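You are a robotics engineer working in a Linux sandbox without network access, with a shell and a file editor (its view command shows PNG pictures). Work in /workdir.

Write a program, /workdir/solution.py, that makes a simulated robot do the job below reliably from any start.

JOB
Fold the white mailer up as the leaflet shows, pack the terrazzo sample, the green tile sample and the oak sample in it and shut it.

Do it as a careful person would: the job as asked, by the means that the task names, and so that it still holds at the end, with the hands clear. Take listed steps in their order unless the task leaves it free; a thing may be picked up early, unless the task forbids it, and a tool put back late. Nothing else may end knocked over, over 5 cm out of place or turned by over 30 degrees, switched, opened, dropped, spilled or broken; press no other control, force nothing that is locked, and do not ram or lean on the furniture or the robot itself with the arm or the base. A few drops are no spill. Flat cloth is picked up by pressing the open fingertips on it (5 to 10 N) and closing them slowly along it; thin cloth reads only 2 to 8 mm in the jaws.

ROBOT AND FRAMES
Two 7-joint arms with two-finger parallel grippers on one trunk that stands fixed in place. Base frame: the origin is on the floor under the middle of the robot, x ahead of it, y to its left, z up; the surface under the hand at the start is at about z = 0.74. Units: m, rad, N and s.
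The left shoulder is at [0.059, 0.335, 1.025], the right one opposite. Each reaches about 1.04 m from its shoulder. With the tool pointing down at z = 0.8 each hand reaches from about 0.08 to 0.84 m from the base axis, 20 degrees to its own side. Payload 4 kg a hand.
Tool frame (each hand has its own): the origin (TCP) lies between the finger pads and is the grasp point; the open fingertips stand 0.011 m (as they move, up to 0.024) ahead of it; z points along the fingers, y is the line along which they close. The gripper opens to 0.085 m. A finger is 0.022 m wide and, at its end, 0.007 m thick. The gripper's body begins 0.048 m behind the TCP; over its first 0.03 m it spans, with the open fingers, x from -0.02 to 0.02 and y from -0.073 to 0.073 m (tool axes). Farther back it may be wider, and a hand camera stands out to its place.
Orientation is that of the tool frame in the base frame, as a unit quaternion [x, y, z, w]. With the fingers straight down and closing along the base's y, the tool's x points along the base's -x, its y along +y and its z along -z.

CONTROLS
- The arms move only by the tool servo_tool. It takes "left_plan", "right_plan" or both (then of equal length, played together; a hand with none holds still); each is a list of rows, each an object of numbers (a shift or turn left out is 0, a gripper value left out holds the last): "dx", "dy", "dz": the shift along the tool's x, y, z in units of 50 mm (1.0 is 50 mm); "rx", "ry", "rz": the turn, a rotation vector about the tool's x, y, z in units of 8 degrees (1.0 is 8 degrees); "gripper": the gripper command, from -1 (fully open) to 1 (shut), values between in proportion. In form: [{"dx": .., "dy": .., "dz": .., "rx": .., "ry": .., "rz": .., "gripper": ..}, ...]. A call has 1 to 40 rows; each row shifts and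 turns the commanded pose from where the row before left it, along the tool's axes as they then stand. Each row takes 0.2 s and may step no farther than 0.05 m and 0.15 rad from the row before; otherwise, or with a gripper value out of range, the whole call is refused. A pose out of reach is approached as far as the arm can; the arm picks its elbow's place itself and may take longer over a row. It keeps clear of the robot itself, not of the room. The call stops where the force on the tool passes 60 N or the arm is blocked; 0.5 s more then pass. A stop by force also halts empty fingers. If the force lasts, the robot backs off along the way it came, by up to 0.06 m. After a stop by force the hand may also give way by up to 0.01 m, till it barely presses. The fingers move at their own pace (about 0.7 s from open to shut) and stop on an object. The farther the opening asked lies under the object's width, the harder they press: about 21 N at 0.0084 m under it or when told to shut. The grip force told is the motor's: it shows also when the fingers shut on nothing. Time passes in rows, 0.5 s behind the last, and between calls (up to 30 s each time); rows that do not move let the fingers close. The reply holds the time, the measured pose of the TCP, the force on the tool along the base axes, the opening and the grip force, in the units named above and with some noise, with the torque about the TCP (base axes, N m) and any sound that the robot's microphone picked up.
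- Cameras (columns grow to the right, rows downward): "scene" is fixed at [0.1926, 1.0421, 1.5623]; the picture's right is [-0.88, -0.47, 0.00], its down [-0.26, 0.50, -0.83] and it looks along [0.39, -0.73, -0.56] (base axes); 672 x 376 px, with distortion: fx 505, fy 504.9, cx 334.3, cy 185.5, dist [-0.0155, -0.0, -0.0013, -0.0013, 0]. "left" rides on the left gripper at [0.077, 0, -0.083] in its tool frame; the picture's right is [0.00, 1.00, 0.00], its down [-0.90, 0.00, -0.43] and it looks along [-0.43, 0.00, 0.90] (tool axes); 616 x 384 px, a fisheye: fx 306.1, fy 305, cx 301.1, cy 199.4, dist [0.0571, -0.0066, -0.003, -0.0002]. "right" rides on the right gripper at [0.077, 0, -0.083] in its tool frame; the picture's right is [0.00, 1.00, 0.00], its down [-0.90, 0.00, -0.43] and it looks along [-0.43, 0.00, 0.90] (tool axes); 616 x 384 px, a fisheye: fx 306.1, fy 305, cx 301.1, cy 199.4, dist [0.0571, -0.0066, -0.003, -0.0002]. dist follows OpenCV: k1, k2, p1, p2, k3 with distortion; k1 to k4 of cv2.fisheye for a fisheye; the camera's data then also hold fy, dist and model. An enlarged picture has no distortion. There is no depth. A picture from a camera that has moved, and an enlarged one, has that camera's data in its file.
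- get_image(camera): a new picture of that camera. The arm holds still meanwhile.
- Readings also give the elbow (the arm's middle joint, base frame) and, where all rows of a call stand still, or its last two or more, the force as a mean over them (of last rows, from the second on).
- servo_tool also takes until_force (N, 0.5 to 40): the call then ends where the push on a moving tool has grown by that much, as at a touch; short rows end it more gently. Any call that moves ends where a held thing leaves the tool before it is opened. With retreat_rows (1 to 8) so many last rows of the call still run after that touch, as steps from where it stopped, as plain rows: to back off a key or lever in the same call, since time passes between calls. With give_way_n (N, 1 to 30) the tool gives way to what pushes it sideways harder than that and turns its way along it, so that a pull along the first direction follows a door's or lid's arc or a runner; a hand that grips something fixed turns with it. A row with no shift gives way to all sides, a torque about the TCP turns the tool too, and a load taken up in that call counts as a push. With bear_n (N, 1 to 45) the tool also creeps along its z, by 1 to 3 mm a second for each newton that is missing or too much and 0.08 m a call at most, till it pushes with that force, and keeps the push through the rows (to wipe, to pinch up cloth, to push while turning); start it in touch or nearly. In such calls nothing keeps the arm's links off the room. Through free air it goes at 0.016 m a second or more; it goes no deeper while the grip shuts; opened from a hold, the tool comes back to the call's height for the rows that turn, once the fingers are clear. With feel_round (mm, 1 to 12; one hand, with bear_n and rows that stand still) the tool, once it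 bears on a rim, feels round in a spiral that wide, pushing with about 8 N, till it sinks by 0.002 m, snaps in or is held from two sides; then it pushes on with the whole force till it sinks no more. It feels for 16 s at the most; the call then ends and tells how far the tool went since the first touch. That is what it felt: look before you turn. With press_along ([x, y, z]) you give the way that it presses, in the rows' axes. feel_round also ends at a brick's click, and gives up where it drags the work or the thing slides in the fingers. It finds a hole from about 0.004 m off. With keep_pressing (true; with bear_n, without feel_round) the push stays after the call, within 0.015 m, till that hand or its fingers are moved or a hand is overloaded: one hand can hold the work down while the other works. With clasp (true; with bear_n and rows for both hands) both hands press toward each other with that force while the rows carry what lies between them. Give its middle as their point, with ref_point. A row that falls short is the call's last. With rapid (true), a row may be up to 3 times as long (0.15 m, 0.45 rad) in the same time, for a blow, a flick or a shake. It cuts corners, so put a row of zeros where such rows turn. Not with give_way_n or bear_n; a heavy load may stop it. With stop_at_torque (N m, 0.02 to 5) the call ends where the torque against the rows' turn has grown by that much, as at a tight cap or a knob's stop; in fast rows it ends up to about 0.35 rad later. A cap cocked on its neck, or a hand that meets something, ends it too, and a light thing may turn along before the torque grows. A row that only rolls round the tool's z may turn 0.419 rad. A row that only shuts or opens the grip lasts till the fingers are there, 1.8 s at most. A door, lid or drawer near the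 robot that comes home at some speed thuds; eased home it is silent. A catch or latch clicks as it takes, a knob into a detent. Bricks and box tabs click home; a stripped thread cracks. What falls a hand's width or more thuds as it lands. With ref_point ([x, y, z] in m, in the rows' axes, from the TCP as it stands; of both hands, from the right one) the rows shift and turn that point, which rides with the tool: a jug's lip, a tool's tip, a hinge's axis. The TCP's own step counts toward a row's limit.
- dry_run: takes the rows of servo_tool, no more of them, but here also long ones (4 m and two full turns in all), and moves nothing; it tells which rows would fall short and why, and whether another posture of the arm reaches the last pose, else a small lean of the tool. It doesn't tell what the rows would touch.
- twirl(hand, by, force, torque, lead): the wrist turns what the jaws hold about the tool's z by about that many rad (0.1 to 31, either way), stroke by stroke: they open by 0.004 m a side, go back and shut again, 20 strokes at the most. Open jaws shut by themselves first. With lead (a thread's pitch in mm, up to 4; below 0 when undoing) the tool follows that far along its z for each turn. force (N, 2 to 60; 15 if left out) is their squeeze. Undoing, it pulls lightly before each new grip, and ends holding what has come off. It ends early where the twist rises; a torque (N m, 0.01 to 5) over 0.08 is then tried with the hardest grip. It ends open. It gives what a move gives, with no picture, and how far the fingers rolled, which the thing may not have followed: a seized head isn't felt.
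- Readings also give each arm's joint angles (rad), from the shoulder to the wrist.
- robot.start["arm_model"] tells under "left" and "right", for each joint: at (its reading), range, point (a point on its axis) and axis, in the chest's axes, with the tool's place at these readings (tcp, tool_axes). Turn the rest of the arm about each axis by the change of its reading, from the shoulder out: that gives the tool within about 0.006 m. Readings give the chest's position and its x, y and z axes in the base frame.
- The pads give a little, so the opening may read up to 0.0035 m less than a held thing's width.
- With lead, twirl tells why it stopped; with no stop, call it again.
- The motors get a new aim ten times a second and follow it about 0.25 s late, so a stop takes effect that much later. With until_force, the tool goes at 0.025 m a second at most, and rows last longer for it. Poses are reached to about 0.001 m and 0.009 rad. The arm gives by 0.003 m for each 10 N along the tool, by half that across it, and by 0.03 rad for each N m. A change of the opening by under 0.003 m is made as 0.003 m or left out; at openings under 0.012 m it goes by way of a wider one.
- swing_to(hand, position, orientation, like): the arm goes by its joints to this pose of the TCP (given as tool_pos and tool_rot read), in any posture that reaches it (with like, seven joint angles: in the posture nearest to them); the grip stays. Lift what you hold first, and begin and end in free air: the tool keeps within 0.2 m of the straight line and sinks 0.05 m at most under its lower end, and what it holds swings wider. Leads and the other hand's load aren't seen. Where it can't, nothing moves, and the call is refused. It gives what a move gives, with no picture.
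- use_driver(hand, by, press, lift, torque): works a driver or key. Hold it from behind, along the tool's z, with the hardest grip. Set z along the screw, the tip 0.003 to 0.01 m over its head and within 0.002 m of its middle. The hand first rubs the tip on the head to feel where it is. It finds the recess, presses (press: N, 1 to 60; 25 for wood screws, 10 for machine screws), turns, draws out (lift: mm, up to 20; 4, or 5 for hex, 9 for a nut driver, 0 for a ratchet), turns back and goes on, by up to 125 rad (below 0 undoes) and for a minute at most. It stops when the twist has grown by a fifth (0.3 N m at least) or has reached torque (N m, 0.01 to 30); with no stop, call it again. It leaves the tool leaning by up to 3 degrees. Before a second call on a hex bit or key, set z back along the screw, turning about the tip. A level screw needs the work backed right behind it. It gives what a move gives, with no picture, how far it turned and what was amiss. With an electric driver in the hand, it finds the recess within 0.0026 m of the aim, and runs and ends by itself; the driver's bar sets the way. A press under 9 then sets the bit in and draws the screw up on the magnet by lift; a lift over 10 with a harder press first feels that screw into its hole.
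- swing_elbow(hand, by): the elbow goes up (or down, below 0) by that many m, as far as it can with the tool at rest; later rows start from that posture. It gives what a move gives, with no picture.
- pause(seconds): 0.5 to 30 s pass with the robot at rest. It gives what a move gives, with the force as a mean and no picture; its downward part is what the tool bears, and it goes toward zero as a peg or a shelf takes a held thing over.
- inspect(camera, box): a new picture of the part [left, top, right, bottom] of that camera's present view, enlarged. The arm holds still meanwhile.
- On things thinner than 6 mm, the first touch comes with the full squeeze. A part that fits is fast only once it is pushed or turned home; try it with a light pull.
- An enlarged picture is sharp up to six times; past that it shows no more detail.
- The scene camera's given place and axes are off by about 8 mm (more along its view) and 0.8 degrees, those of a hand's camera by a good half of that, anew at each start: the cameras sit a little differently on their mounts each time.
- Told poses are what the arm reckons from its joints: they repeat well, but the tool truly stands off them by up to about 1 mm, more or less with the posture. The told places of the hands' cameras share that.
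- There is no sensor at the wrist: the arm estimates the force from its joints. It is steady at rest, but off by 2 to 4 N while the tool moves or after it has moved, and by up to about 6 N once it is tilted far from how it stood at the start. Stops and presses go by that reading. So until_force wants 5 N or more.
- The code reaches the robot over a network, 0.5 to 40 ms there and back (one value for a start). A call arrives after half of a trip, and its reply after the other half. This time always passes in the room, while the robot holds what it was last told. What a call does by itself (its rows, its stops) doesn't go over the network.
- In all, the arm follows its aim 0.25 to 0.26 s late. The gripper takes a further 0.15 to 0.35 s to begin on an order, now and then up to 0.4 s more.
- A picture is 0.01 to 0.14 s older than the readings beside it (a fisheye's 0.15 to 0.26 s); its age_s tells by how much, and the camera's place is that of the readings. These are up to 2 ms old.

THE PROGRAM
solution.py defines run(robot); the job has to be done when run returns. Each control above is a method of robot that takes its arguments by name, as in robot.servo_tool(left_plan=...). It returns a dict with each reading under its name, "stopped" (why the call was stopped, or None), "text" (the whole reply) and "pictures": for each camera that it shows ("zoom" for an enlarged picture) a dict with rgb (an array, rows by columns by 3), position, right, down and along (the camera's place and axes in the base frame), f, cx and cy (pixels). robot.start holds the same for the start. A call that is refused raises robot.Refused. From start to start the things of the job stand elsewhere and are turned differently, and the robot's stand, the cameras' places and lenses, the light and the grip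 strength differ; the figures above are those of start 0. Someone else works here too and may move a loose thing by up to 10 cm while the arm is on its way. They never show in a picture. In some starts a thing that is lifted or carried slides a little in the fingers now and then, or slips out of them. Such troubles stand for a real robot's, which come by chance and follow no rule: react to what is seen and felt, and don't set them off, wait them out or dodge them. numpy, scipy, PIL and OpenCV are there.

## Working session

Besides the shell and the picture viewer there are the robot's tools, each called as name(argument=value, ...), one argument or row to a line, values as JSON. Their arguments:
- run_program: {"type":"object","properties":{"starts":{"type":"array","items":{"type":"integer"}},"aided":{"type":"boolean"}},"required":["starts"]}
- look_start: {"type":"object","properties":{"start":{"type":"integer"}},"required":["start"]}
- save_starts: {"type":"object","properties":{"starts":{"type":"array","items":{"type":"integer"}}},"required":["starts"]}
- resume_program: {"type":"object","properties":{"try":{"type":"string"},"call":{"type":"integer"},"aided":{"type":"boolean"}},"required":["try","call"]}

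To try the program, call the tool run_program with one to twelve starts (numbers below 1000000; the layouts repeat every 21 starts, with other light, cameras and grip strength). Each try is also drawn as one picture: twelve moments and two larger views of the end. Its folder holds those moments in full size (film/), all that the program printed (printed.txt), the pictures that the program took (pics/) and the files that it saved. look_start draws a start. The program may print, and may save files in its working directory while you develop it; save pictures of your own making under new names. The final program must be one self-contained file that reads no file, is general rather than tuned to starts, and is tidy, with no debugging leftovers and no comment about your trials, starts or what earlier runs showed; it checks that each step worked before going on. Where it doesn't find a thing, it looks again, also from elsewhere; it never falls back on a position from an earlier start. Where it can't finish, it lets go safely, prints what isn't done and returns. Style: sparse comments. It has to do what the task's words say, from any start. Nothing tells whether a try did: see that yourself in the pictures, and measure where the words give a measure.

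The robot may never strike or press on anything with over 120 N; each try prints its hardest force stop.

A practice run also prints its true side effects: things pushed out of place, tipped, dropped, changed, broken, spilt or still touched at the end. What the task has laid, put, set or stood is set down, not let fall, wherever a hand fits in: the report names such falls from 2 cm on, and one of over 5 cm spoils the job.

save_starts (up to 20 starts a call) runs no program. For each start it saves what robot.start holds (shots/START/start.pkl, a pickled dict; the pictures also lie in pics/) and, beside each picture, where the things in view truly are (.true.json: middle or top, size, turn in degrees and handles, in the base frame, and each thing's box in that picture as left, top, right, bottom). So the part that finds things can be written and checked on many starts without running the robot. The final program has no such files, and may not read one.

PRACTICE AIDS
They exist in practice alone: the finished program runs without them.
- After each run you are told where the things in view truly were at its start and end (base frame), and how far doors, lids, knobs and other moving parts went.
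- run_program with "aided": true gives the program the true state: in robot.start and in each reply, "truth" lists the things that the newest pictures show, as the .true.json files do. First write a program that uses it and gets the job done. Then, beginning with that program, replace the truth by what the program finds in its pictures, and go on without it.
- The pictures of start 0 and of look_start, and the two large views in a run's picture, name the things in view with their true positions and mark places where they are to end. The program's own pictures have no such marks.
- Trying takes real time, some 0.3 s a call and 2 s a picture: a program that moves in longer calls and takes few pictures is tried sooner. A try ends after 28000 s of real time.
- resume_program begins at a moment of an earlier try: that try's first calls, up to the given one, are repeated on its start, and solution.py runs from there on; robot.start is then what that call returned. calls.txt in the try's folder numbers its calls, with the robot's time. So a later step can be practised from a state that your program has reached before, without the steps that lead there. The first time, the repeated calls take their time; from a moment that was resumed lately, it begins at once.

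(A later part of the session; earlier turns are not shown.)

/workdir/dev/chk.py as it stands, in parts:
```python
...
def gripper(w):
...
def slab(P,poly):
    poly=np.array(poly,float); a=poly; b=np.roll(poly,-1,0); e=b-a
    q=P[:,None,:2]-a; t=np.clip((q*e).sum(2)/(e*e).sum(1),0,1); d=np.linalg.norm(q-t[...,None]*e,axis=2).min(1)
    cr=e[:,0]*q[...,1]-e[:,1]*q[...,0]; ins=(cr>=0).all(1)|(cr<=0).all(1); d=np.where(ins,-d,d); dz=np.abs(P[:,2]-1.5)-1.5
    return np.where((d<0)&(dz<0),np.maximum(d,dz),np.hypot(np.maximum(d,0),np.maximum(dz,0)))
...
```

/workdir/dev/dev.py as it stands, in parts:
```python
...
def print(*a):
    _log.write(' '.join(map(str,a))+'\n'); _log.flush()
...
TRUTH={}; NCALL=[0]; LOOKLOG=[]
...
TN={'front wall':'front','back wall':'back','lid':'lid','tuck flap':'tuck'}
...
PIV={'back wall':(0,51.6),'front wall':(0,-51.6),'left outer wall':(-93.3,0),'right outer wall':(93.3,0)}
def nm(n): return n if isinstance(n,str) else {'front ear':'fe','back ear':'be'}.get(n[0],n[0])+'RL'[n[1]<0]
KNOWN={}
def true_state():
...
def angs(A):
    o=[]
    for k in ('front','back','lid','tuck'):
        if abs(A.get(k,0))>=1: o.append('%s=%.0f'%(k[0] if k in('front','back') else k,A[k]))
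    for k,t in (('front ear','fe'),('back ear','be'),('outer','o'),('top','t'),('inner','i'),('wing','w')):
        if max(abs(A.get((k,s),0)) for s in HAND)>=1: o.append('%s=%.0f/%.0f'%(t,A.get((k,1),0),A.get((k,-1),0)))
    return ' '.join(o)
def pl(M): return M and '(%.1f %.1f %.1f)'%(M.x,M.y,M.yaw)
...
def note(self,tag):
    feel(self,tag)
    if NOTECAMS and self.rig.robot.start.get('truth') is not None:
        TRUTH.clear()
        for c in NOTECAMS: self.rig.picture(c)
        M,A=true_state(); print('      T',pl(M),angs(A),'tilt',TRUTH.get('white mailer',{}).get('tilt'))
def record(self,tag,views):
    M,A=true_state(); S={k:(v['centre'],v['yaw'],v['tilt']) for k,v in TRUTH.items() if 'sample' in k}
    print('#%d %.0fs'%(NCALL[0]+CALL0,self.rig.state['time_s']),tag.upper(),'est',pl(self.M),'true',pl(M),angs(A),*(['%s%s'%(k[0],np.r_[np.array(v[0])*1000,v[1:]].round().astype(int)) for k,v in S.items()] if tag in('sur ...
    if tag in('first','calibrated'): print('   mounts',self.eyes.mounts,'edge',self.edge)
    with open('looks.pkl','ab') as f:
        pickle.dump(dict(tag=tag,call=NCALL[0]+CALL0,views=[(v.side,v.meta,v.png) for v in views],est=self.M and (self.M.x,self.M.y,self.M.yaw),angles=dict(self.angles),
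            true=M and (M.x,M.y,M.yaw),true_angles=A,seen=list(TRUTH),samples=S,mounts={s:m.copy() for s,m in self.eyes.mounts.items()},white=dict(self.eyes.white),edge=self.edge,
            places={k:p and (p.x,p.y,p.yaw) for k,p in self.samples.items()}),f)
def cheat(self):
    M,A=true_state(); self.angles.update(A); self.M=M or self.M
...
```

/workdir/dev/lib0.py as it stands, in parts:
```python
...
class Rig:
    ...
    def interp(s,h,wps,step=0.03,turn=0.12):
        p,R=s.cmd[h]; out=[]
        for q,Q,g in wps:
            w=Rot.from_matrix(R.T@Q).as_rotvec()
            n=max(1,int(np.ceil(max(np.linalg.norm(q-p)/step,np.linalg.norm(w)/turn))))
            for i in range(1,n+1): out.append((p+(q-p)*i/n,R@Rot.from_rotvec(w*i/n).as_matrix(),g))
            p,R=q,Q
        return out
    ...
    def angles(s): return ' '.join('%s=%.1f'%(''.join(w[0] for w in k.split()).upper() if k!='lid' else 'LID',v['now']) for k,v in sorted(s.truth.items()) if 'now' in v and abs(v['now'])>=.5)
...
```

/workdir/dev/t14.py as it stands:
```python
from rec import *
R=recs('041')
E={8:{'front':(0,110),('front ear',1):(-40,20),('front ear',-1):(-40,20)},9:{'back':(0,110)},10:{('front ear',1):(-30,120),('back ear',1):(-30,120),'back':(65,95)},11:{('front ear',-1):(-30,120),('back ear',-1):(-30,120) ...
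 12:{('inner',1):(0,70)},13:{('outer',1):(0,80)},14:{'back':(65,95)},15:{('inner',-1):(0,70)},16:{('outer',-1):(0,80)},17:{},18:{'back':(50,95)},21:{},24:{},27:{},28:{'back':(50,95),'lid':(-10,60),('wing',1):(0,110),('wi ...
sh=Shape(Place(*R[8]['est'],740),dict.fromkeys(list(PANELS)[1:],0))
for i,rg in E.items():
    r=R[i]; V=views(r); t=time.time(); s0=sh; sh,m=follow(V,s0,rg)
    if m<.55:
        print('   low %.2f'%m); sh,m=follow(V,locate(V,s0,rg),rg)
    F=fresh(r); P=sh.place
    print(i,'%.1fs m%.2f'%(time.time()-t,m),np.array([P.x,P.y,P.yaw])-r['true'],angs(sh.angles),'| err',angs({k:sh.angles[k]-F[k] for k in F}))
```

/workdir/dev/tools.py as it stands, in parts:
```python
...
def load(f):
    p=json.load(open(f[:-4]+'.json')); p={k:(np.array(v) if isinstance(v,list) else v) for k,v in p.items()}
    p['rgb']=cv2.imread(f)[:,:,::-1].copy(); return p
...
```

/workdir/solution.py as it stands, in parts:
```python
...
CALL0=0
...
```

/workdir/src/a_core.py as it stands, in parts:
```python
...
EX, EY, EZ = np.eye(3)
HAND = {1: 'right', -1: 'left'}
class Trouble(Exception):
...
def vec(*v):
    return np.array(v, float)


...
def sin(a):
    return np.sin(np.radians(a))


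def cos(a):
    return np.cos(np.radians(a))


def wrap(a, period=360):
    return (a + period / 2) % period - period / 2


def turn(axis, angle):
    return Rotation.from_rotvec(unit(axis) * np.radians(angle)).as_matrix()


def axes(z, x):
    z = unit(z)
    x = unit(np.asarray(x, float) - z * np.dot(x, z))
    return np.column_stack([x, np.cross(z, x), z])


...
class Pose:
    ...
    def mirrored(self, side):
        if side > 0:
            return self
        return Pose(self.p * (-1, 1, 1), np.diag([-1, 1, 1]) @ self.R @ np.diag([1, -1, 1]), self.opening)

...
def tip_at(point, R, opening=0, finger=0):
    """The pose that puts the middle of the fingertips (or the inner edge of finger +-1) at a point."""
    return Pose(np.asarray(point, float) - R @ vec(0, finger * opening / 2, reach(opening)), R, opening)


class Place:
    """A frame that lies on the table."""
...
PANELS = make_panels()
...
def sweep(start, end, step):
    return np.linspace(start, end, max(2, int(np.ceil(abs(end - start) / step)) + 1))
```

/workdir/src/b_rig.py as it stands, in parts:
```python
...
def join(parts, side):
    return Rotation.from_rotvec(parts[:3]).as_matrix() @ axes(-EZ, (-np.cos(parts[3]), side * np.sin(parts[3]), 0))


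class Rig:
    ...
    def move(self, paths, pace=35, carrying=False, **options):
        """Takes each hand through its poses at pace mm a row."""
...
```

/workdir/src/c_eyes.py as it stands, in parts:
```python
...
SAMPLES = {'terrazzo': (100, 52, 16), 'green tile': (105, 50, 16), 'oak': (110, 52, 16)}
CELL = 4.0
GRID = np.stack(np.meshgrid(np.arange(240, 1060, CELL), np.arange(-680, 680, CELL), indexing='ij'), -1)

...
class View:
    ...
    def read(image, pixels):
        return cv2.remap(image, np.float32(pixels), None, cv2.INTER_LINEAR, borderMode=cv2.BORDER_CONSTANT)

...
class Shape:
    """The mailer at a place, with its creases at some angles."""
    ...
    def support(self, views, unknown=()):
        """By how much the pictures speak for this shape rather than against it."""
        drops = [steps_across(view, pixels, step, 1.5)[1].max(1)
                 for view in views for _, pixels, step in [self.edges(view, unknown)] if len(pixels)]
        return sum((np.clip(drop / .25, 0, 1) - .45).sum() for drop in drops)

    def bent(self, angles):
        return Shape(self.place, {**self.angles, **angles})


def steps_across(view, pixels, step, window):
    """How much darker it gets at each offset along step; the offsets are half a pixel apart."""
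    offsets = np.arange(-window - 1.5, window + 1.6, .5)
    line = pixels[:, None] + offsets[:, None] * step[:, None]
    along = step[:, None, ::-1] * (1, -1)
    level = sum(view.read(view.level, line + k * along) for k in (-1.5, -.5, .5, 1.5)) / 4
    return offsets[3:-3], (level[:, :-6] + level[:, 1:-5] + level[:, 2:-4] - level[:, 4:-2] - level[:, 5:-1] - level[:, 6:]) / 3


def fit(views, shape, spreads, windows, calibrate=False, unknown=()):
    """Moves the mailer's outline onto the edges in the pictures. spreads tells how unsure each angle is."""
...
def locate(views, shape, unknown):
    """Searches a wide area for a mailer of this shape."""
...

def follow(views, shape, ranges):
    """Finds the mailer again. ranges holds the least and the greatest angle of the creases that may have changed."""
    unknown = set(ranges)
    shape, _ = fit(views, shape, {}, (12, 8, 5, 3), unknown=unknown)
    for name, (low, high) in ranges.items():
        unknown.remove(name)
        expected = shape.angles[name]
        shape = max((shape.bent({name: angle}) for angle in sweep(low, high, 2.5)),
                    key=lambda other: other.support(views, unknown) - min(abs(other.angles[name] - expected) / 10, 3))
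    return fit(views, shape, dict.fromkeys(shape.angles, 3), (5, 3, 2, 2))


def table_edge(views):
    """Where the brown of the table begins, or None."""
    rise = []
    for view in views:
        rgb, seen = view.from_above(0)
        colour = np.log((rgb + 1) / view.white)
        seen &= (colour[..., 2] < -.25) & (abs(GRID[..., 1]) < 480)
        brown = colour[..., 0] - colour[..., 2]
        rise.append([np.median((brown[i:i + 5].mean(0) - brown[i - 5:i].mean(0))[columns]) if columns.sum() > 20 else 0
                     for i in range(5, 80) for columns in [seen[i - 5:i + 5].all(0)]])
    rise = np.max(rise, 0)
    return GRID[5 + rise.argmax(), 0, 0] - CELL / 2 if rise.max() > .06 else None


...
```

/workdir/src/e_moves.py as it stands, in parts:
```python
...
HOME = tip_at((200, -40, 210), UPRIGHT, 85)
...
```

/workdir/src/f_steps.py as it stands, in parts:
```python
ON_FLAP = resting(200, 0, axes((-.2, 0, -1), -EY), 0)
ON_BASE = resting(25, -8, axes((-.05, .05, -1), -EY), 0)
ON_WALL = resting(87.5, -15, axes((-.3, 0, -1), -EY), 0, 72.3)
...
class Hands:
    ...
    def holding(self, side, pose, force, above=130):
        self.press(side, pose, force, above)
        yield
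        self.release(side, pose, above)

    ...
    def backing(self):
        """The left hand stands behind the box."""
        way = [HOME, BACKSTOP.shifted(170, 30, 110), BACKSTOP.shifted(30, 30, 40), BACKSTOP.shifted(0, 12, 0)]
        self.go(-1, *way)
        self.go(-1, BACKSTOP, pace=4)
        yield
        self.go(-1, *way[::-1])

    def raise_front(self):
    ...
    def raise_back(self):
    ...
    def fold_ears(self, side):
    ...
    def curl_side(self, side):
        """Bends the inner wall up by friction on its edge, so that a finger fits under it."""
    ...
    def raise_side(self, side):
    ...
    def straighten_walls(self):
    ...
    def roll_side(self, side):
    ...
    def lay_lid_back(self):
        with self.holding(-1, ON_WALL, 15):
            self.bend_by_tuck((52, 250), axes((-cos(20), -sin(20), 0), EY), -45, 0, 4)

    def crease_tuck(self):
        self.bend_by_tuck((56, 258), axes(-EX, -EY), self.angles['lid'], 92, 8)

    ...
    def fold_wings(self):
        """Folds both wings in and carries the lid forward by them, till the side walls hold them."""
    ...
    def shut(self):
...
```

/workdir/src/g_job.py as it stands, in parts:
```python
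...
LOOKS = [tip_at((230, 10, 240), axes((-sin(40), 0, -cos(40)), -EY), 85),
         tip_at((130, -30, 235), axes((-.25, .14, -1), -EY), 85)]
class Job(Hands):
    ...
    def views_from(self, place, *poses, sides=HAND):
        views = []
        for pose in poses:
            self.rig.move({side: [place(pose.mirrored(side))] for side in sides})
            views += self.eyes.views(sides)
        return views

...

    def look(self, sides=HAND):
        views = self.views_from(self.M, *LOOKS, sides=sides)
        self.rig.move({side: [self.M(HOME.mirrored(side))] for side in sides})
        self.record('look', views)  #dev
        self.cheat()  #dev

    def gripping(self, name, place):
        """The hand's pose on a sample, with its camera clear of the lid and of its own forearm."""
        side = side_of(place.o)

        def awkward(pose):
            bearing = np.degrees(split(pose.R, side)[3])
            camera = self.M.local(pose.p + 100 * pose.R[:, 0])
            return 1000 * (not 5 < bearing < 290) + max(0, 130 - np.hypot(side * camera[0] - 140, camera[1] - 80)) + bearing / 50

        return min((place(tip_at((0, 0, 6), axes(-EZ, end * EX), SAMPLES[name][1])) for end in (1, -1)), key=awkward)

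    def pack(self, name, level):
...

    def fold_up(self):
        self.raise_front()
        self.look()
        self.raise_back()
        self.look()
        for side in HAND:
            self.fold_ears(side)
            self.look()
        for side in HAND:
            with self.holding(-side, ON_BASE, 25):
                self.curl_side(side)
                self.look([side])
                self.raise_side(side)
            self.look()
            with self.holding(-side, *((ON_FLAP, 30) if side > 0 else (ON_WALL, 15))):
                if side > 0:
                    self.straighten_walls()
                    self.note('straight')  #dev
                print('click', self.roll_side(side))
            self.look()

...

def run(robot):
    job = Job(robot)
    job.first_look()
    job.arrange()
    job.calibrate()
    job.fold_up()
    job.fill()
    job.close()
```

View /workdir/tmp/a.png

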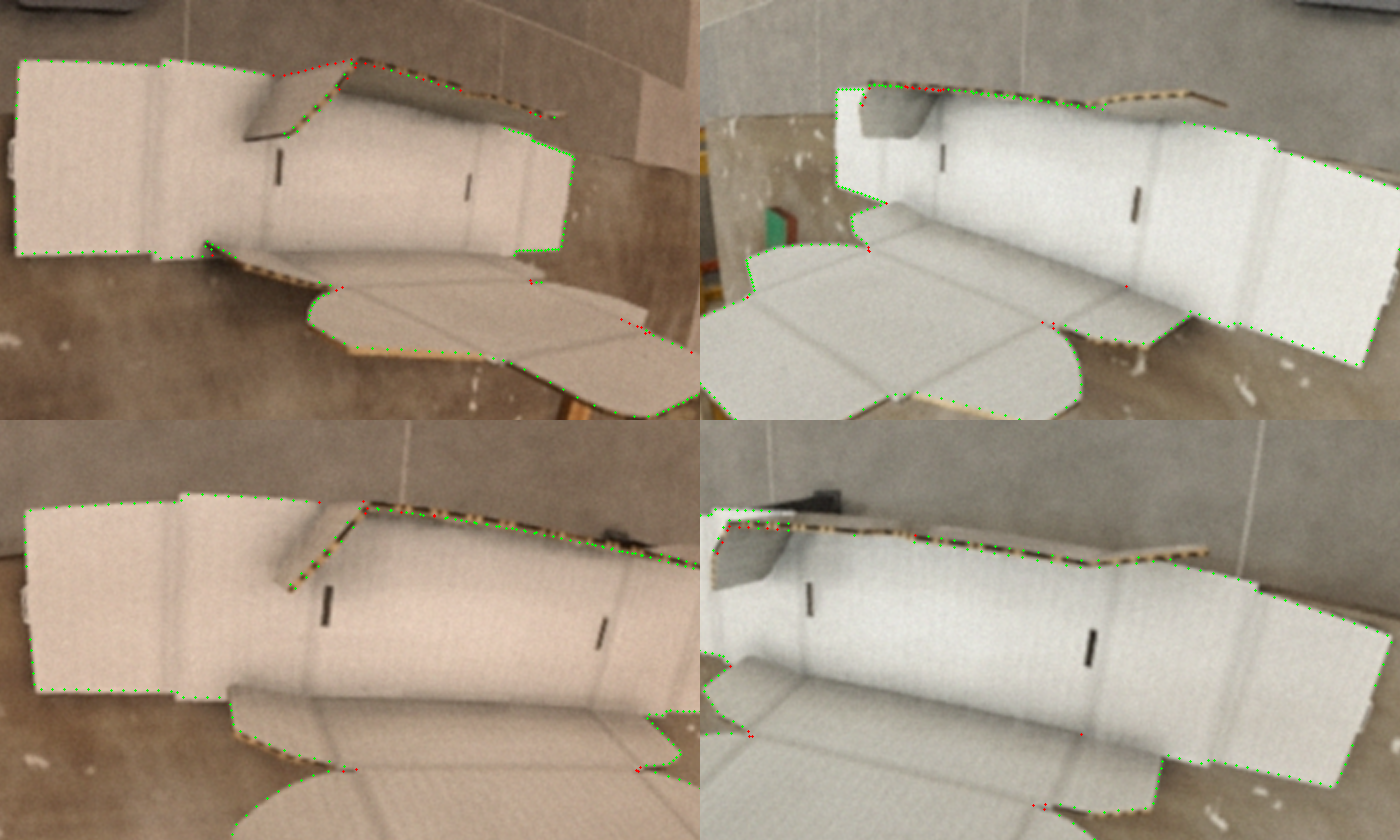

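```bash
cd /workdir && python3 - <<'P'
s=open('src/c_eyes.py').read()
s=s.replace("line = pixels[:, None] + offsets[:, None] * step[:, None]","line = pixels[:, None] + (offsets[:, None] + BLOOM) * step[:, None]")
s=s.replace("CELL = 4.0\n","BLOOM = .55  # pixels by which bright card seems to swell\nCELL = 4.0\n")
a=s.index('def follow('); b=s.index('def table_edge')
s=s[:a]+'''def follow(views, shape, ranges):
    """Finds the mailer again. ranges holds the least and the greatest angle of the creases that may have changed."""
    expected, unknown = shape.angles, set(ranges)
    shape, _ = fit(views, shape, {}, (14, 14, 10, 6, 4, 3), unknown=unknown)
    for _ in range(2):
        for name, (low, high) in ranges.items():
            unknown.discard(name)
            shape = max((shape.bent({name: angle}) for angle in sweep(low, high, 2.5)),
                        key=lambda other: other.support(views, unknown) - min(abs(other.angles[name] - expected[name]) / 10, 3))
        shape, match = fit(views, shape, {name: 4 if abs(angle) > 8 else 1 for name, angle in shape.angles.items()}, (6, 4, 2))
    return shape, match


'''+s[b:]
open('src/c_eyes.py','w').write(s)
s=open('src/g_job.py').read()
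a=s.index('    def look('); b=s.index('    def gripping')
s=s[:a]+'''    def look(self, expected={}, sides=HAND):
        """Updates the mailer's place and angles. expected holds (least, likely, greatest) for creases just worked."""
        views = self.views_from(self.M, *LOOKS, sides=sides)
        self.rig.move({side: [self.M(HOME.mirrored(side))] for side in sides})
        ranges = {name: (angle - 12, angle + 12) for name in ('front', 'back') for angle in [self.angles[name]] if angle > 30}
        ranges.update({name: (low, high) for name, (low, _, high) in expected.items()})
        guess = Shape(self.M, self.angles).bent({name: likely for name, (_, likely, _) in expected.items()})
        shape, match = follow(views, guess, ranges)
        if match < .55:
            shape, match = max((shape, match), follow(views, locate(views, guess, ranges), ranges), key=lambda found: found[1])
        self.M, self.angles = shape.place, shape.angles
        self.record('look %.2f' % match, views, guess=guess, ranges=ranges)  #dev

'''+s[b:]
a=s.index('    def fold_up('); b=s.index('def run(')
s=s[:a]+'''    def walls(self):
        self.raise_front()
        self.look({'front': (0, 85, 110), ('front ear', 1): (-40, -15, 20), ('front ear', -1): (-40, -15, 20)})
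        self.raise_back()
        self.look({'back': (0, 82, 110)})

    def ears(self, side):
        self.fold_ears(side)
        self.look({(end, side): (-30, 87, 120) for end in ('front ear', 'back ear')})

    def side(self, side):
        with self.holding(-side, ON_BASE, 25):
            self.curl_side(side)
            self.look({('inner', side): (0, 30, 70)}, [side])
            self.raise_side(side)
        self.look({('outer', side): (0, 40, 80), ('inner', side): (0, 30, 70)})
        with self.holding(-side, *((ON_FLAP, 30) if side > 0 else (ON_WALL, 15))):
            if side > 0:
                self.straighten_walls()
                self.note('straight')  #dev
            print('click', self.roll_side(side))
        self.angles.update({('outer', side): 90, ('top', side): 92, ('inner', side): 87})
        self.look()

    def fill(self):
        self.lay_lid_back()
        self.look({'lid': (-45, -20, 15)})
        for level, name in enumerate(SAMPLES):
            self.pack(name, level)
            self.look()

    def close(self):
        self.fold_wings()
        self.look({'lid': (-20, 25, 70), ('wing', 1): (0, 84, 110), ('wing', -1): (0, 84, 110)})
        with self.backing():
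            self.crease_tuck()
            self.look({'lid': (-20, 25, 70), 'tuck': (0, 49, 90)}, [1])
            self.shut()
        self.look({'lid': (0, 91, 100), 'tuck': (20, 88, 110)})


'''+s[b:]
s=s.replace('''    job.fold_up()
''','''    job.walls()
    for step in job.ears, job.side:
        for side in HAND:
            step(side)
''')
open('src/g_job.py','w').write(s)
s=open('dev/dev.py').read()
a=s.index('def record('); b=s.index('def cheat')
s=s[:a]+'''def record(self,tag,views,guess=None,ranges=None):
    M,A=true_state(); S={k:(v['centre'],v['yaw'],v['tilt']) for k,v in TRUTH.items() if 'sample' in k}
    F={TN[k]:v['now'] for k,v in TRUTH.items() if k in TN}; E=self.M
    err=M and E and np.array([E.x-M.x,E.y-M.y,wrap(E.yaw-M.yaw)])
    print('#%d %.0fs'%(NCALL[0]+CALL0,self.rig.state['time_s']),tag.upper(),pl(E),'err',err,angs(self.angles),'| true:',' '.join('%s=%.0f'%(nm(k),v) for k,v in F.items() if abs(v-self.angles[k])>4),*(['%s%s'%(k[0],np.r_[np.array(v[0])*1000,v[1:]].round().astype(int)) for k,v in S.items()] if tag in('survey','hover','held') or self.angles['lid']<-5 else []))
    if tag in('calibrated',): print('   mounts',self.eyes.mounts,'edge',self.edge)
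    with open('looks.pkl','ab') as f:
        pickle.dump(dict(tag=tag,call=NCALL[0]+CALL0,views=[(v.side,v.meta,v.png) for v in views],est=self.M and (self.M.x,self.M.y,self.M.yaw),angles=dict(self.angles),
            true=M and (M.x,M.y,M.yaw),true_angles=A,seen=list(TRUTH),samples=S,mounts={s:m.copy() for s,m in self.eyes.mounts.items()},white=dict(self.eyes.white),edge=self.edge,
            places={k:p and (p.x,p.y,p.yaw) for k,p in self.samples.items()},guess=guess and ((guess.place.x,guess.place.y,guess.place.yaw),guess.angles),ranges=ranges),f)
def restore(robot):
    J=Job(robot); S=STATE; J.M=Place(*S['est'],740); J.angles.update(S['angles']); J.edge=S['edge']
    J.eyes.mounts={s:np.array(v) for s,v in S['mounts'].items()}; J.eyes.white={s:np.float32(v) for s,v in S['white'].items()}
    J.samples={k:v and Place(*v,740) for k,v in S['places'].items()}
    return J
'''+s[b:]
s=s.replace("M,A=true_state(); print('      T',pl(M),angs(A),'tilt',TRUTH.get('white mailer',{}).get('tilt'))","M,A=true_state(); print('      T',pl(M),' '.join('%s=%.0f'%(nm(TN[k]),v['now']) for k,v in TRUTH.items() if k in TN and abs(v['now']-self.angles[TN[k]])>3),'tilt',TRUTH.get('white mailer',{}).get('tilt'))")
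s=s.replace(".get(n[0],n[0])+",".get(n[0],n[0][0])+")
open('dev/dev.py','w').write(s)
s=open('dev/b').read()
s=s.replace("else: s=''","""    if len(sys.argv)>3:
        import pickle,numpy as np
        f=open(glob.glob('runs/%s*/looks.pkl'%sys.argv[3])[0],'rb'); R=[]
        try:
            while True: R.append(pickle.load(f))
        except EOFError: pass
        r=[r for r in R if r['call']<=int(sys.argv[2])][-1]
        def plain(x): return {k:plain(v) for k,v in x.items()} if isinstance(x,dict) else None if x is None else np.round(np.float64(x),3).tolist()
        s+='\\nSTATE=%r\\n'%{k:plain(r[k]) for k in ('est','angles','edge','mounts','white','places')}
else: s=''""")
open('dev/b','w').write(s)
P
cd dev; python3 t14.py | cut -c1-170; cd ..
cat > dev/x1.py <<'P'
def main(robot):
    J=restore(robot); J.angles.update({'back':82,'lid':0}); J.look()
    go=J.go
    def g(side,*p,**k):
        go(side,*p,**k)
        if side>0: J.note('go')
    J.go=g
    J.fold_ears(1)
P
dev/b x1.py 134 041
```

```text
8 4.6s m0.86 [ 1.1 -1.6  0.3] front=88 feR=-16 feL=-16 | err 
9 2.3s m0.83 [ 0.5 -1.3  0.3] front=82 back=83 feR=-16 feL=-15 | err 
10 5.4s m0.82 [ 1.1 -1.4  0.5] front=86 back=82 feR=56 beR=12 feL=-15 | err 
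11 5.6s m0.76 [ 0.8 -1.   0.5] front=80 back=74 feR=57 beR=12 feL=87 beL=89 | err 
12 0.8s m0.69 [ 2.1 -0.5  0.1] front=80 back=75 feR=56 beR=12 iR=29 feL=87 beL=89 | err 
13 1.8s m0.74 [ 0.7 -1.2  0.5] front=80 back=74 feR=56 beR=12 iR=32 feL=86 beL=89 | err iR=3
14 0.9s m0.73 [ 1.1 -1.4  0.2] front=77 back=82 feR=56 beR=12 iR=31 feL=88 beL=89 | err iR=3 feR=13
15 0.7s m0.59 [ 0.8 -2.1  0.3] front=78 back=82 feR=56 beR=12 iR=31 feL=87 beL=88 | err front=-8 feR=13
16 1.8s m0.74 [ 0.7 -1.6  0.1] front=77 back=82 feR=57 beR=12 iR=31 feL=87 beL=89 | err iR=3 feR=14 front=-8
17 0.4s m0.71 [ 0.6 -1.4  0.3] front=75 back=82 feR=57 beR=12 iR=29 feL=88 beL=87 | err feR=14 front=-13
18 1.1s m0.78 [ 0.9 -1.4  0.6] front=77 back=63 feR=57 beR=12 iR=29 feL=84 beL=88 | err feR=14 feL=4 front=-11
21 0.3s m0.77 [ 1.1 -1.5  0.2] front=77 back=64 feR=56 beR=12 iR=29 feL=84 beL=88 | err feR=12 feL=4 front=-10
24 0.4s m0.77 [ 1.  -1.4  0.2] front=77 back=64 feR=56 beR=11 iR=29 feL=84 beL=88 | err feR=13 feL=4 front=-10
27 0.4s m0.76 [ 0.9 -1.4  0.3] front=77 back=64 feR=56 beR=12 iR=29 feL=83 beL=88 | err feR=13 feL=4 front=-10
28 6.3s m0.63 [ 0.7 -1.4  0.7] front=77 back=83 lid=14 feR=56 beR=12 wR=51 iR=30 feL=83 beL=87 wL=53 | err iR=3 feR=12 feL=3 front=-10
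29 1.9s m0.57 [ 0.6 -1.2  0.3] front=77 back=93 lid=17 feR=55 beR=11 wR=50 iR=28 feL=82 beL=87 wL=54 | err feL=3 front=-10 feR=12
```

resume_program(
  try="runs/041_start8",
  call=134,
  aided=true,
)

```text
start 8: the program ran to its end; ended at 321 s after 49 calls; force stops 0; side effects: none; picture: runs/042_start8/film.png
truly, at the start (base frame, m): white mailer middle [0.545, 0.001, 0.741], turned -82.0 degrees; terrazzo sample middle [0.824, -0.17, 0.748], turned 51.0 degrees; white mailer inside top [0.549, 0.001, 0.743], turned -82.0 degrees; green tile sample middle [0.622, -0.301, 0.748], turned 170.0 degrees; oak sample middle [0.793, 0.312, 0.748], turned 171.0 degrees; white mailer right inner wall middle [0.575, -0.2, 0.741], turned to -0.0 degrees (shut 90.0, open 0.0); white mailer right wall top middle [0.569, -0.163, 0.741], turned to -0.0 degrees (shut 90.0, open 0.0); white mailer right front ear middle [0.478, -0.123, 0.741], turned to -0.0 degrees (shut 90.0, open 0.0); white mailer right outer wall middle [0.564, -0.126, 0.741], turned to -0.0 degrees (shut 90.0, open 0.0); white mailer left front ear middle [0.445, 0.1, 0.741], turned to -0.0 degrees (shut 90.0, open 0.0); white mailer left inner wall middle [0.516, 0.201, 0.741], turned to -0.0 degrees (shut 90.0, open 0.0); white mailer left wall top middle [0.521, 0.165, 0.741], turned to -0.0 degrees (shut 90.0, open 0.0); white mailer left outer wall middle [0.526, 0.127, 0.741], turned to -0.0 degrees (shut 90.0, open 0.0); white mailer right back ear middle [0.645, -0.098, 0.741], turned to 0.0 degrees (shut 90.0, open 0.0); white mailer front wall middle [0.46, -0.012, 0.741], turned to -0.0 degrees (shut 90.0, open 0.0); white mailer left back ear middle [0.612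, 0.124, 0.741], turned to 0.0 degrees (shut 90.0, open 0.0)
truly, at the end (base frame, m): white mailer middle [0.505, -0.002, 0.741], turned -86.0 degrees; terrazzo sample middle [0.736, -0.31, 0.748], turned 81.0 degrees; white mailer inside top [0.509, -0.001, 0.743], turned -86.0 degrees; green tile sample middle [0.598, -0.368, 0.748], turned 170.0 degrees; oak sample middle [0.734, 0.315, 0.748], turned 171.0 degrees; white mailer right lid wing middle [0.591, -0.103, 0.857], turned to 1.4 degrees (shut 90.0, open 0.0); white mailer left lid wing middle [0.576, 0.111, 0.857], turned to 0.0 degrees (shut 90.0, open 0.0); white mailer left front ear middle [0.433, 0.106, 0.773], turned to -16.8 degrees (shut 90.0, open 0.0); white mailer right front ear middle [0.476, -0.095, 0.778], turned to 87.6 degrees (shut 90.0, open 0.0); white mailer right inner wall middle [0.519, -0.204, 0.743], turned to 0.9 degrees (shut 90.0, open 0.0); white mailer left inner wall middle [0.491, 0.201, 0.742], turned to 0.3 degrees (shut 90.0, open 0.0); white mailer right wall top middle [0.516, -0.167, 0.742], turned to 1.0 degrees (shut 90.0, open 0.0); white mailer right back ear middle [0.548, -0.09, 0.779], turned to 86.5 degrees (shut 90.0, open 0.0); white mailer left wall top middle [0.494, 0.164, 0.742], turned to -0.4 degrees (shut 90.0, open 0.0); white mailer left back ear middle [0.557, 0.115, 0.773], turned to -1.0 degrees (shut 90.0, open 0.0); white mailer right outer wall middle [0.514, -0.129, 0.741], turned to 0.0 degrees (shut 90.0, open 0.0)
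truly, parts that move: white mailer right inner wall turns from 90 (shut) to 0 (open) degrees: -0 at the start, -0 to 0.9 on the way, 0.9 at the end; white mailer right wall top turns from 90 (shut) to 0 (open) degrees: -0 at the start, -0 to 1 on the way, 1 at the end; white mailer right front ear turns from 90 (shut) to 0 (open) degrees: -0 at the start, -35.8 to 148.1 on the way, 87.6 at the end; white mailer right outer wall turns from 90 (shut) to 0 (open) degrees: -0 at the start, -1.2 to 0.2 on the way, 0 at the end; white mailer left front ear turns from 90 (shut) to 0 (open) degrees: -0 at the start, -35.8 to -0 on the way, -16.8 at the end; white mailer left inner wall turns from 90 (shut) to 0 (open) degrees: -0 at the start, -0 to 0.5 on the way, 0.3 at the end; white mailer left wall top turns from 90 (shut) to 0 (open) degrees: -0 at the start, -0.4 to -0 on the way, -0.4 at the end; white mailer left outer wall turns from 90 (shut) to 0 (open) degrees: -0 at the start, -0.5 to 0.4 on the way, 0 at the end
```

```bash
cd /workdir; cat $(ls -d runs/* | tail -1)/log.txt | cut -c1-170
```

```text
#143 273s LOOK 0.83 (505.6 -3.1 -86.0) err [ 0.6 -1.4  0.3] f=82 b=82 lid=2 fe=-16/-15 | true: 
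#146 282s go | r [119.9 -88.5  17. ] o0 F[ 0 -1 -3] j[ -2  28 115] | l [-199.3    0.7    2.5] o0 F[-4 -6 46] j[ 49  36 123]
      T (504.9 -1.9 -86.3)  tilt 0
#149 286s go | r [ 91.1 -25.   16.1] o0 F[ 2  0 -2] j[ -3  31 111] | l [-199.3    0.8    2.5] o0 F[-4 -6 46] j[ 49  36 123]
      T (505.4 -1.6 -86.0) feR=102 front=92 tilt 0
#152 288s go | r [151.  -24.8  16.8] o0 F[-1  0 -2] j[ -3  40 114] | l [-199.3    0.8    2.5] o0 F[-3 -6 46] j[ 49  36 123]
      T (505.3 -1.7 -86.0) feR=50 tilt 0
#155 290s go | r [119.4  88.9  16.2] o0 F[-1  1 -1] j[ -4  50 109] | l [-199.3    0.8    2.5] o0 F[-4 -6 46] j[ 49  36 123]
      T (505.3 -1.7 -86.0) feR=50 tilt 0
#158 294s go | r [91.2 25.1 16.4] o0 F[ 2  1 -2] j[ -4  38 110] | l [-199.3    0.8    2.5] o0 F[-3 -6 46] j[ 49  36 123]
      T (505.0 -2.0 -86.3) beR=102 feR=50 tilt 0
#161 296s go | r [151.3  25.5  16.7] o0 F[-1  0 -2] j[ -3  46 112] | l [-199.3    0.8    2.5] o0 F[-2 -7 46] j[ 49  36 123]
      T (505.0 -2.0 -86.3) beR=50 feR=50 tilt 0
#164 298s go | r [98.6  0.5 16. ] o50 F[ 2  1 -2] j[ -5  35 112] | l [-199.3    0.8    2.5] o0 F[-2 -7 46] j[ 49  36 123]
      T (505.0 -2.0 -86.3) feR=84 beR=86 tilt 0
#167 300s go | r [97.7  1.2 16.6] o30 F[ 1  0 -3] j[ -5  36 112] | l [-199.3    0.8    2.5] o0 F[-2 -7 46] j[ 49  36 123]
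      T (505.0 -2.0 -86.3) feR=87 beR=88 tilt 0
#170 302s go | r [43.8  0.3 15.4] o30 F[ 0  0 -1] j[ -6  29 110] | l [-199.3    0.8    2.5] o0 F[-2 -6 46] j[ 49  36 123]
      T (505.0 -1.8 -86.3) feR=148 beR=146 back=78 tilt 0
#172 302s ears | r [43.8  0.3 15.4] o30 F[ 0  0 -1] j[ -6  29 110] | l [-199.3    0.8    2.5] o0 F[-2 -6 46] j[ 49  36 123]
      T (505.0 -1.8 -86.3) feR=148 beR=146 back=78 tilt 0
#176 314s go | r [111.4  -0.   15.7] o30 F[ 0  0 -3] j[ -4  37 112] | l [-199.3    0.8    2.5] o0 F[-2 -6 46] j[ 49  36 123]
      T (505.0 -2.0 -86.3) feR=88 beR=86 tilt 0
#179 317s go | r [200.7 -40.2 210.4] o85 F[-1  0  0] j[ 33  71 137] | l [-199.3    0.8    2.5] o0 F[-2 -6 45] j[ 49  36 123]
      T (505.3 -1.8 -86.1) back=76 feR=88 tilt 0
```

```bash
cd /workdir && sed -n 134,148p runs/041_start8/calls.txt; cat > dev/x1.py <<'P'
def main(robot):
    J=restore(robot); J.angles.update({'back':82,'lid':0}); J.M=Place(505.0,-1.6667,-86.3283,740)
    for s in HAND: J.rig.aim[s]=J.M(HOME.mirrored(s))
    go=J.go; n=[0]
    def g(side,*p,**k):
        go(side,*p,**k)
        if side>0:
            J.note('go'); n[0]+=1
            if n[0]==7: raise Trouble()
    J.go=g
    J.fold_ears(1)
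P
dev/b x1.py 134 041
```

```text
134 266.6 s servo_tool
135 268.5 s servo_tool
136 270.2 s servo_tool
137 274.4 s servo_tool
138 278.1 s servo_tool
139 279.8 s servo_tool
140 281.6 s servo_tool
141 285.4 s servo_tool
142 286.3 s servo_tool
143 289.5 s servo_tool
144 290.7 s servo_tool
145 292.6 s servo_tool
146 292.6 s get_image
147 292.6 s get_image
148 301.2 s pause
```

resume_program(
  try="runs/041_start8",
  call=134,
  aided=true,
)

```text
start 8: the program ran to its end; ended at 290 s after 23 calls; force stops 0; side effects: sample box right front ear is still touched; sample box right back ear is still touched; sample box left inner is still touched; picture: runs/043_start8/film.png
truly, at the start (base frame, m): white mailer middle [0.545, 0.001, 0.741], turned -82.0 degrees; terrazzo sample middle [0.824, -0.17, 0.748], turned 51.0 degrees; white mailer inside top [0.549, 0.001, 0.743], turned -82.0 degrees; green tile sample middle [0.622, -0.301, 0.748], turned 170.0 degrees; oak sample middle [0.793, 0.312, 0.748], turned 171.0 degrees; white mailer right inner wall middle [0.575, -0.2, 0.741], turned to -0.0 degrees (shut 90.0, open 0.0); white mailer right wall top middle [0.569, -0.163, 0.741], turned to -0.0 degrees (shut 90.0, open 0.0); white mailer right front ear middle [0.478, -0.123, 0.741], turned to -0.0 degrees (shut 90.0, open 0.0); white mailer right outer wall middle [0.564, -0.126, 0.741], turned to -0.0 degrees (shut 90.0, open 0.0); white mailer left front ear middle [0.445, 0.1, 0.741], turned to -0.0 degrees (shut 90.0, open 0.0); white mailer left inner wall middle [0.516, 0.201, 0.741], turned to -0.0 degrees (shut 90.0, open 0.0); white mailer left wall top middle [0.521, 0.165, 0.741], turned to -0.0 degrees (shut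 90.0, open 0.0); white mailer left outer wall middle [0.526, 0.127, 0.741], turned to -0.0 degrees (shut 90.0, open 0.0); white mailer right back ear middle [0.645, -0.098, 0.741], turned to 0.0 degrees (shut 90.0, open 0.0); white mailer front wall middle [0.46, -0.012, 0.741], turned to -0.0 degrees (shut 90.0, open 0.0); white mailer left back ear middle [0.612, 0.124, 0.741], turned to 0.0 degrees (shut 90.0, open 0.0)
truly, at the end (base frame, m): white mailer middle [0.504, -0.002, 0.742], turned -86.0 degrees; terrazzo sample middle [0.736, -0.31, 0.748], turned 81.0 degrees; white mailer inside top [0.508, -0.001, 0.743], turned -86.0 degrees; green tile sample middle [0.598, -0.368, 0.748], turned 170.0 degrees; oak sample middle [0.734, 0.315, 0.748], turned 171.0 degrees; white mailer left inner wall middle [0.492, 0.201, 0.741], turned to 0.4 degrees (shut 90.0, open 0.0); white mailer right outer wall middle [0.512, -0.129, 0.742], turned to 0.0 degrees (shut 90.0, open 0.0); white mailer right front ear middle [0.478, -0.092, 0.776], turned to 92.5 degrees (shut 90.0, open 0.0); white mailer right back ear middle [0.545, -0.088, 0.778], turned to 92.8 degrees (shut 90.0, open 0.0); white mailer left wall top middle [0.494, 0.164, 0.741], turned to -0.4 degrees (shut 90.0, open 0.0); white mailer right wall top middle [0.515, -0.167, 0.742], turned to 1.2 degrees (shut 90.0, open 0.0); white mailer left outer wall middle [0.496, 0.126, 0.742], turned to 0.0 degrees (shut 90.0, open 0.0); white mailer right inner wall middle [0.517, -0.204, 0.743], turned to 0.9 degrees (shut 90.0, open 0.0); white mailer left back ear middle [0.555, 0.114, 0.774], turned to -1.0 degrees (shut 90.0, open 0.0); white mailer left front ear middle [0.436, 0.106, 0.774], turned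 to -16.8 degrees (shut 90.0, open 0.0); white mailer right lid wing middle [0.582, -0.104, 0.858], turned to 1.4 degrees (shut 90.0, open 0.0)
truly, parts that move: white mailer right inner wall turns from 90 (shut) to 0 (open) degrees: -0 at the start, -0 to 0.9 on the way, 0.9 at the end; white mailer right wall top turns from 90 (shut) to 0 (open) degrees: -0 at the start, -0 to 1.2 on the way, 1.2 at the end; white mailer right front ear turns from 90 (shut) to 0 (open) degrees: -0 at the start, -16.8 to 118.4 on the way, 92.5 at the end; white mailer right outer wall turns from 90 (shut) to 0 (open) degrees: -0 at the start, -1.8 to 0.1 on the way, 0 at the end; white mailer left front ear turns from 90 (shut) to 0 (open) degrees: -0 at the start, -16.8 to -0 on the way, -16.8 at the end; white mailer left inner wall turns from 90 (shut) to 0 (open) degrees: -0 at the start, -0 to 0.4 on the way, 0.4 at the end; white mailer left wall top turns from 90 (shut) to 0 (open) degrees: -0 at the start, -0.4 to -0 on the way, -0.4 at the end; white mailer left outer wall turns from 90 (shut) to 0 (open) degrees: -0 at the start, -0 to 0.6 on the way, 0 at the end
```

```bash
cd /workdir; cat $(ls -d runs/* | tail -1)/log.txt | cut -c1-170 | head -14
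```

```text
#137 274s go | r [116.8 -88.3  16.9] o0 F[0 0 0] j[  0  27 112] | l [-200.8   -1.2    2.8] o0 F[-5 -3 43] j[ 51  38 122]
      T (504.9 -1.9 -86.3) front=82 tilt 0
#140 278s go | r [ 88.9 -24.3  18. ] o0 F[ 1  1 -2] j[ -1  30 109] | l [-200.8   -0.8    2.8] o0 F[-5 -3 43] j[ 51  37 121]
      T (508.4 -1.0 -85.4) feR=118 front=92 tilt 1
#143 279s go | r [148.1 -23.9  17.3] o0 F[-1  0 -3] j[ -1  39 112] | l [-200.8   -0.7    2.8] o0 F[-5 -3 43] j[ 51  37 122]
      T (508.3 -1.0 -85.4) feR=58 tilt 0
#146 282s go | r [118.1  90.1  17. ] o0 F[-1  0 -2] j[ -2  49 108] | l [-200.8   -0.7    2.8] o0 F[-5 -3 43] j[ 51  38 122]
      T (508.3 -1.0 -85.4) feR=58 tilt 0
#149 286s go | r [88.6 26.8 17.3] o0 F[ 2  1 -2] j[ -2  37 108] | l [-200.8   -1.     2.8] o0 F[-6 -3 43] j[ 51  38 122]
      T (504.4 -1.8 -86.5) beR=115 feR=58 back=91 tilt 0
#152 287s go | r [149.1  26.8  17.9] o0 F[-2  2 -3] j[ -1  45 110] | l [-200.8   -1.     2.8] o0 F[-6 -3 43] j[ 51  38 122]
      T (504.3 -2.0 -86.5) beR=56 feR=58 tilt 0
#155 290s go | r [96.5  1.8 17.3] o50 F[1 1 0] j[ -1  34 109] | l [-200.8   -1.     2.8] o0 F[-6 -3 43] j[ 51  38 122]
      T (504.3 -2.0 -86.5) feR=92 beR=93 tilt 0
```

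```bash
cd /workdir && cat > dev/x1.py <<'P'
def main(robot):
    J=restore(robot); J.angles.update({'back':82,'lid':0}); J.M=Place(505.0,-1.6667,-86.3283,740); J.note('now')
P
dev/b x1.py 141 041
```

```text
(no output)
```

resume_program(
  try="runs/041_start8",
  call=141,
  aided=true,
)

```text
start 8: the program ran to its end; ended at 285 s after 2 calls; force stops 0; side effects: sample box left inner is still touched; sample box right back ear is still touched; picture: runs/044_start8/film.png
truly, at the start (base frame, m): white mailer middle [0.545, 0.001, 0.741], turned -82.0 degrees; terrazzo sample middle [0.824, -0.17, 0.748], turned 51.0 degrees; white mailer inside top [0.549, 0.001, 0.743], turned -82.0 degrees; green tile sample middle [0.622, -0.301, 0.748], turned 170.0 degrees; oak sample middle [0.793, 0.312, 0.748], turned 171.0 degrees; white mailer right inner wall middle [0.575, -0.2, 0.741], turned to -0.0 degrees (shut 90.0, open 0.0); white mailer right wall top middle [0.569, -0.163, 0.741], turned to -0.0 degrees (shut 90.0, open 0.0); white mailer right front ear middle [0.478, -0.123, 0.741], turned to -0.0 degrees (shut 90.0, open 0.0); white mailer right outer wall middle [0.564, -0.126, 0.741], turned to -0.0 degrees (shut 90.0, open 0.0); white mailer left front ear middle [0.445, 0.1, 0.741], turned to -0.0 degrees (shut 90.0, open 0.0); white mailer left inner wall middle [0.516, 0.201, 0.741], turned to -0.0 degrees (shut 90.0, open 0.0); white mailer left wall top middle [0.521, 0.165, 0.741], turned to -0.0 degrees (shut 90.0, open 0.0); white mailer left outer wall middle [0.526, 0.127, 0.741], turned to -0.0 degrees (shut 90.0, open 0.0); white mailer right back ear middle [0.645, -0.098, 0.741], turned to 0.0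 degrees (shut 90.0, open 0.0); white mailer front wall middle [0.46, -0.012, 0.741], turned to -0.0 degrees (shut 90.0, open 0.0); white mailer left back ear middle [0.612, 0.124, 0.741], turned to 0.0 degrees (shut 90.0, open 0.0)
truly, at the end (base frame, m): white mailer middle [0.485, -0.001, 0.743], turned -92.0 degrees; terrazzo sample middle [0.736, -0.31, 0.748], turned 81.0 degrees; white mailer inside top [0.489, -0.001, 0.745], turned -92.0 degrees; green tile sample middle [0.598, -0.368, 0.748], turned 170.0 degrees; oak sample middle [0.734, 0.315, 0.748], turned 171.0 degrees; white mailer right back ear middle [0.517, -0.113, 0.775], turned to 21.6 degrees (shut 90.0, open 0.0); white mailer left inner wall middle [0.491, 0.202, 0.741], turned to 0.3 degrees (shut 90.0, open 0.0); white mailer left wall top middle [0.49, 0.165, 0.741], turned to -0.3 degrees (shut 90.0, open 0.0); white mailer right outer wall middle [0.481, -0.129, 0.743], turned to -3.8 degrees (shut 90.0, open 0.0); white mailer left outer wall middle [0.489, 0.127, 0.741], turned to 1.0 degrees (shut 90.0, open 0.0); white mailer right wall top middle [0.48, -0.167, 0.742], turned to 1.9 degrees (shut 90.0, open 0.0); white mailer right front ear middle [0.447, -0.102, 0.779], turned to 56.2 degrees (shut 90.0, open 0.0); white mailer right lid wing middle [0.502, -0.107, 0.859], turned to 1.3 degrees (shut 90.0, open 0.0); white mailer left back ear middle [0.532, 0.111, 0.773], turned to -1.0 degrees (shut 90.0, open 0.0); white mailer back wall middle [0.528, -0.002, 0.777], turned to 104.5 degrees (shut 90.0, open 0.0); white mailer left front ear middle [0.428, 0.113, 0.774], turned to -16.8 degrees (shut 90.0, open 0.0)
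truly, parts that move: white mailer right inner wall turns from 90 (shut) to 0 (open) degrees: -0 at the start, -0 to 0.9 on the way, 0.9 at the end; white mailer right wall top turns from 90 (shut) to 0 (open) degrees: -0 at the start, -0 to 1.9 on the way, 1.9 at the end; white mailer right front ear turns from 90 (shut) to 0 (open) degrees: -0 at the start, -16.8 to 114.9 on the way, 56.2 at the end; white mailer right outer wall turns from 90 (shut) to 0 (open) degrees: -0 at the start, -3.8 to 0.1 on the way, -3.8 at the end; white mailer left front ear turns from 90 (shut) to 0 (open) degrees: -0 at the start, -16.8 to -0 on the way, -16.8 at the end; white mailer left inner wall turns from 90 (shut) to 0 (open) degrees: -0 at the start, -0 to 0.4 on the way, 0.3 at the end; white mailer left wall top turns from 90 (shut) to 0 (open) degrees: -0 at the start, -0.4 to -0 on the way, -0.3 at the end; white mailer left outer wall turns from 90 (shut) to 0 (open) degrees: -0 at the start, -0 to 1 on the way, 1 at the end
```

```bash
cd /workdir; cat $(ls -d runs/* | tail -1)/log.txt | cut -c1-170 | head -14; dev/p 2 616 0 1
```

```text
#141 285s now | r [92.  30.  18.8] o0 F[ 5  5 -1] j[ -2  37 108] | l [-201.7   -2.1    2.7] o0 F[-6 -5 46] j[ 51  38 122]
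      T (484.9 -1.1 -91.9) beR=22 oR=-4 feR=56 back=104 tilt 1
```

View /workdir/tmp/a.png

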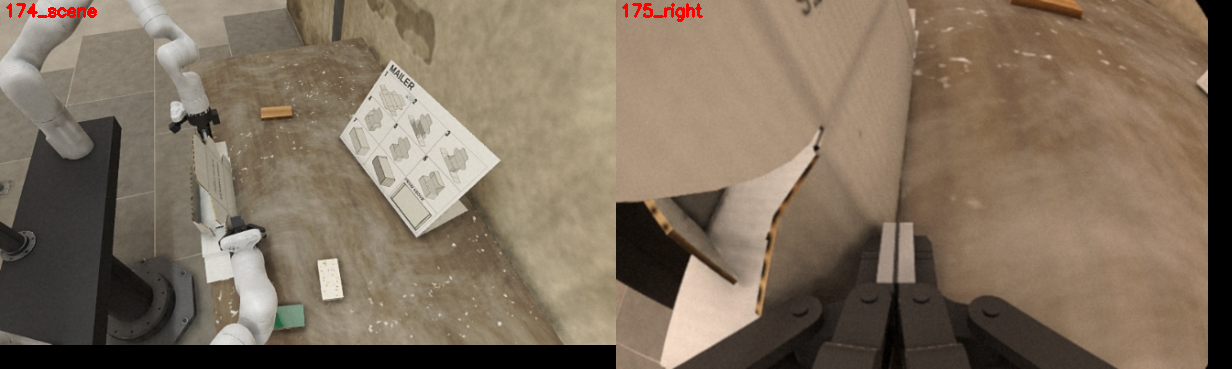

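```bash
cd /workdir
cd dev && cat > t16.py <<'P'
from chk import *
G=np.concatenate(list(gripper(0).values()))
def test(Rf,z,r0,tag):
    out=[]
    for a in (0,10,20,35,50,70,90,100):
        R=Rf(a); u=vec(cos(a),-sin(a),0); n=vec(sin(a),cos(a),0); c=vec(90,53.1,0)
        p=tip_at(c+r0(a)*u+(0,0,z),R); W=G@R.T+p.p; L=W-c; r=L@u; d=L@n
        m=(r>0)&(r<47.5)&(W[:,2]<np.interp(r,[22,47.5],[66,52])); i=np.flatnonzero(m)[d[m].argmin()]
        off=-d[i]; W=W+off*n; wing=slab(np.c_[W[:,0],W[:,2]+50.1,W[:,1]-(51.6+W[:,2]*.1)+1.5],PANELS['wing',1][3]).min()
        out.append('%d:off%.0f h%.0f r%.0f q%.2f w%.0f'%(a,off,W[i,2],r[i],W[i,2]*cos(a)/r[i],wing))
    print(tag,'zmin %.1f'%W[:,2].min(),' | '.join(out))
R0=axes((-sin(62),0,-cos(62)),EZ)
test(lambda a:R0,17,lambda a:28,'old')
for az in (15,30):
  for roll in (15,30):
    R=turn(EZ,az)@R0@turn(EZ,roll)
    if R[1,0]<(turn(EZ,az)@R0)[1,0]: R=turn(EZ,az)@R0@turn(EZ,-roll)
    test(lambda a:R,16,lambda a:np.interp(a,[0,90],[36,28]),'az%d roll%d'%(az,roll))
P
python3 t16.py
```

```text
old zmin 7.3 0:off13 h18 r46 q0.39 w28 | 10:off12 h27 r32 q0.81 w29 | 20:off11 h27 r34 q0.73 w30 | 35:off9 h27 r37 q0.59 w29 | 50:off8 h27 r30 q0.58 w28 | 70:off7 h27 r32 q0.28 w27 | 90:off5 h27 r28 q0.00 w26 | 100:off6 h27 r23 q-0.21 w26
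az15 roll15 zmin 5.2 0:off12 h16 r47 q0.33 w37 | 10:off10 h17 r47 q0.37 w33 | 20:off8 h28 r41 q0.65 w30 | 35:off7 h27 r32 q0.69 w25 | 50:off7 h27 r32 q0.54 w19 | 70:off6 h27 r33 q0.28 w8 | 90:off6 h24 r20 q0.00 w-1 | 100:off8 h24 r22 q-0.19 w-1
az15 roll30 zmin 4.8 0:off13 h19 r45 q0.42 w48 | 10:off11 h19 r47 q0.40 w46 | 20:off9 h19 r47 q0.38 w39 | 35:off5 h21 r47 q0.36 w27 | 50:off5 h27 r29 q0.60 w19 | 70:off6 h27 r29 q0.32 w9 | 90:off6 h27 r30 q0.00 w3 | 100:off7 h22 r19 q-0.19 w1
az30 roll15 zmin 5.2 0:off9 h28 r42 q0.68 w37 | 10:off8 h28 r42 q0.66 w31 | 20:off7 h27 r33 q0.76 w26 | 35:off7 h27 r33 q0.66 w19 | 50:off6 h27 r34 q0.51 w11 | 70:off6 h24 r22 q0.38 w1 | 90:off8 h24 r22 q0.00 w-1 | 100:off9 h24 r24 q-0.17 w-1
az30 roll30 zmin 4.8 0:off10 h21 r47 q0.44 w49 | 10:off7 h22 r46 q0.47 w44 | 20:off5 h22 r47 q0.45 w36 | 35:off5 h27 r30 q0.73 w28 | 50:off6 h27 r31 q0.57 w21 | 70:off6 h27 r31 q0.30 w15 | 90:off8 h22 r20 q0.00 w13 | 100:off9 h22 r21 q-0.17 w12
```

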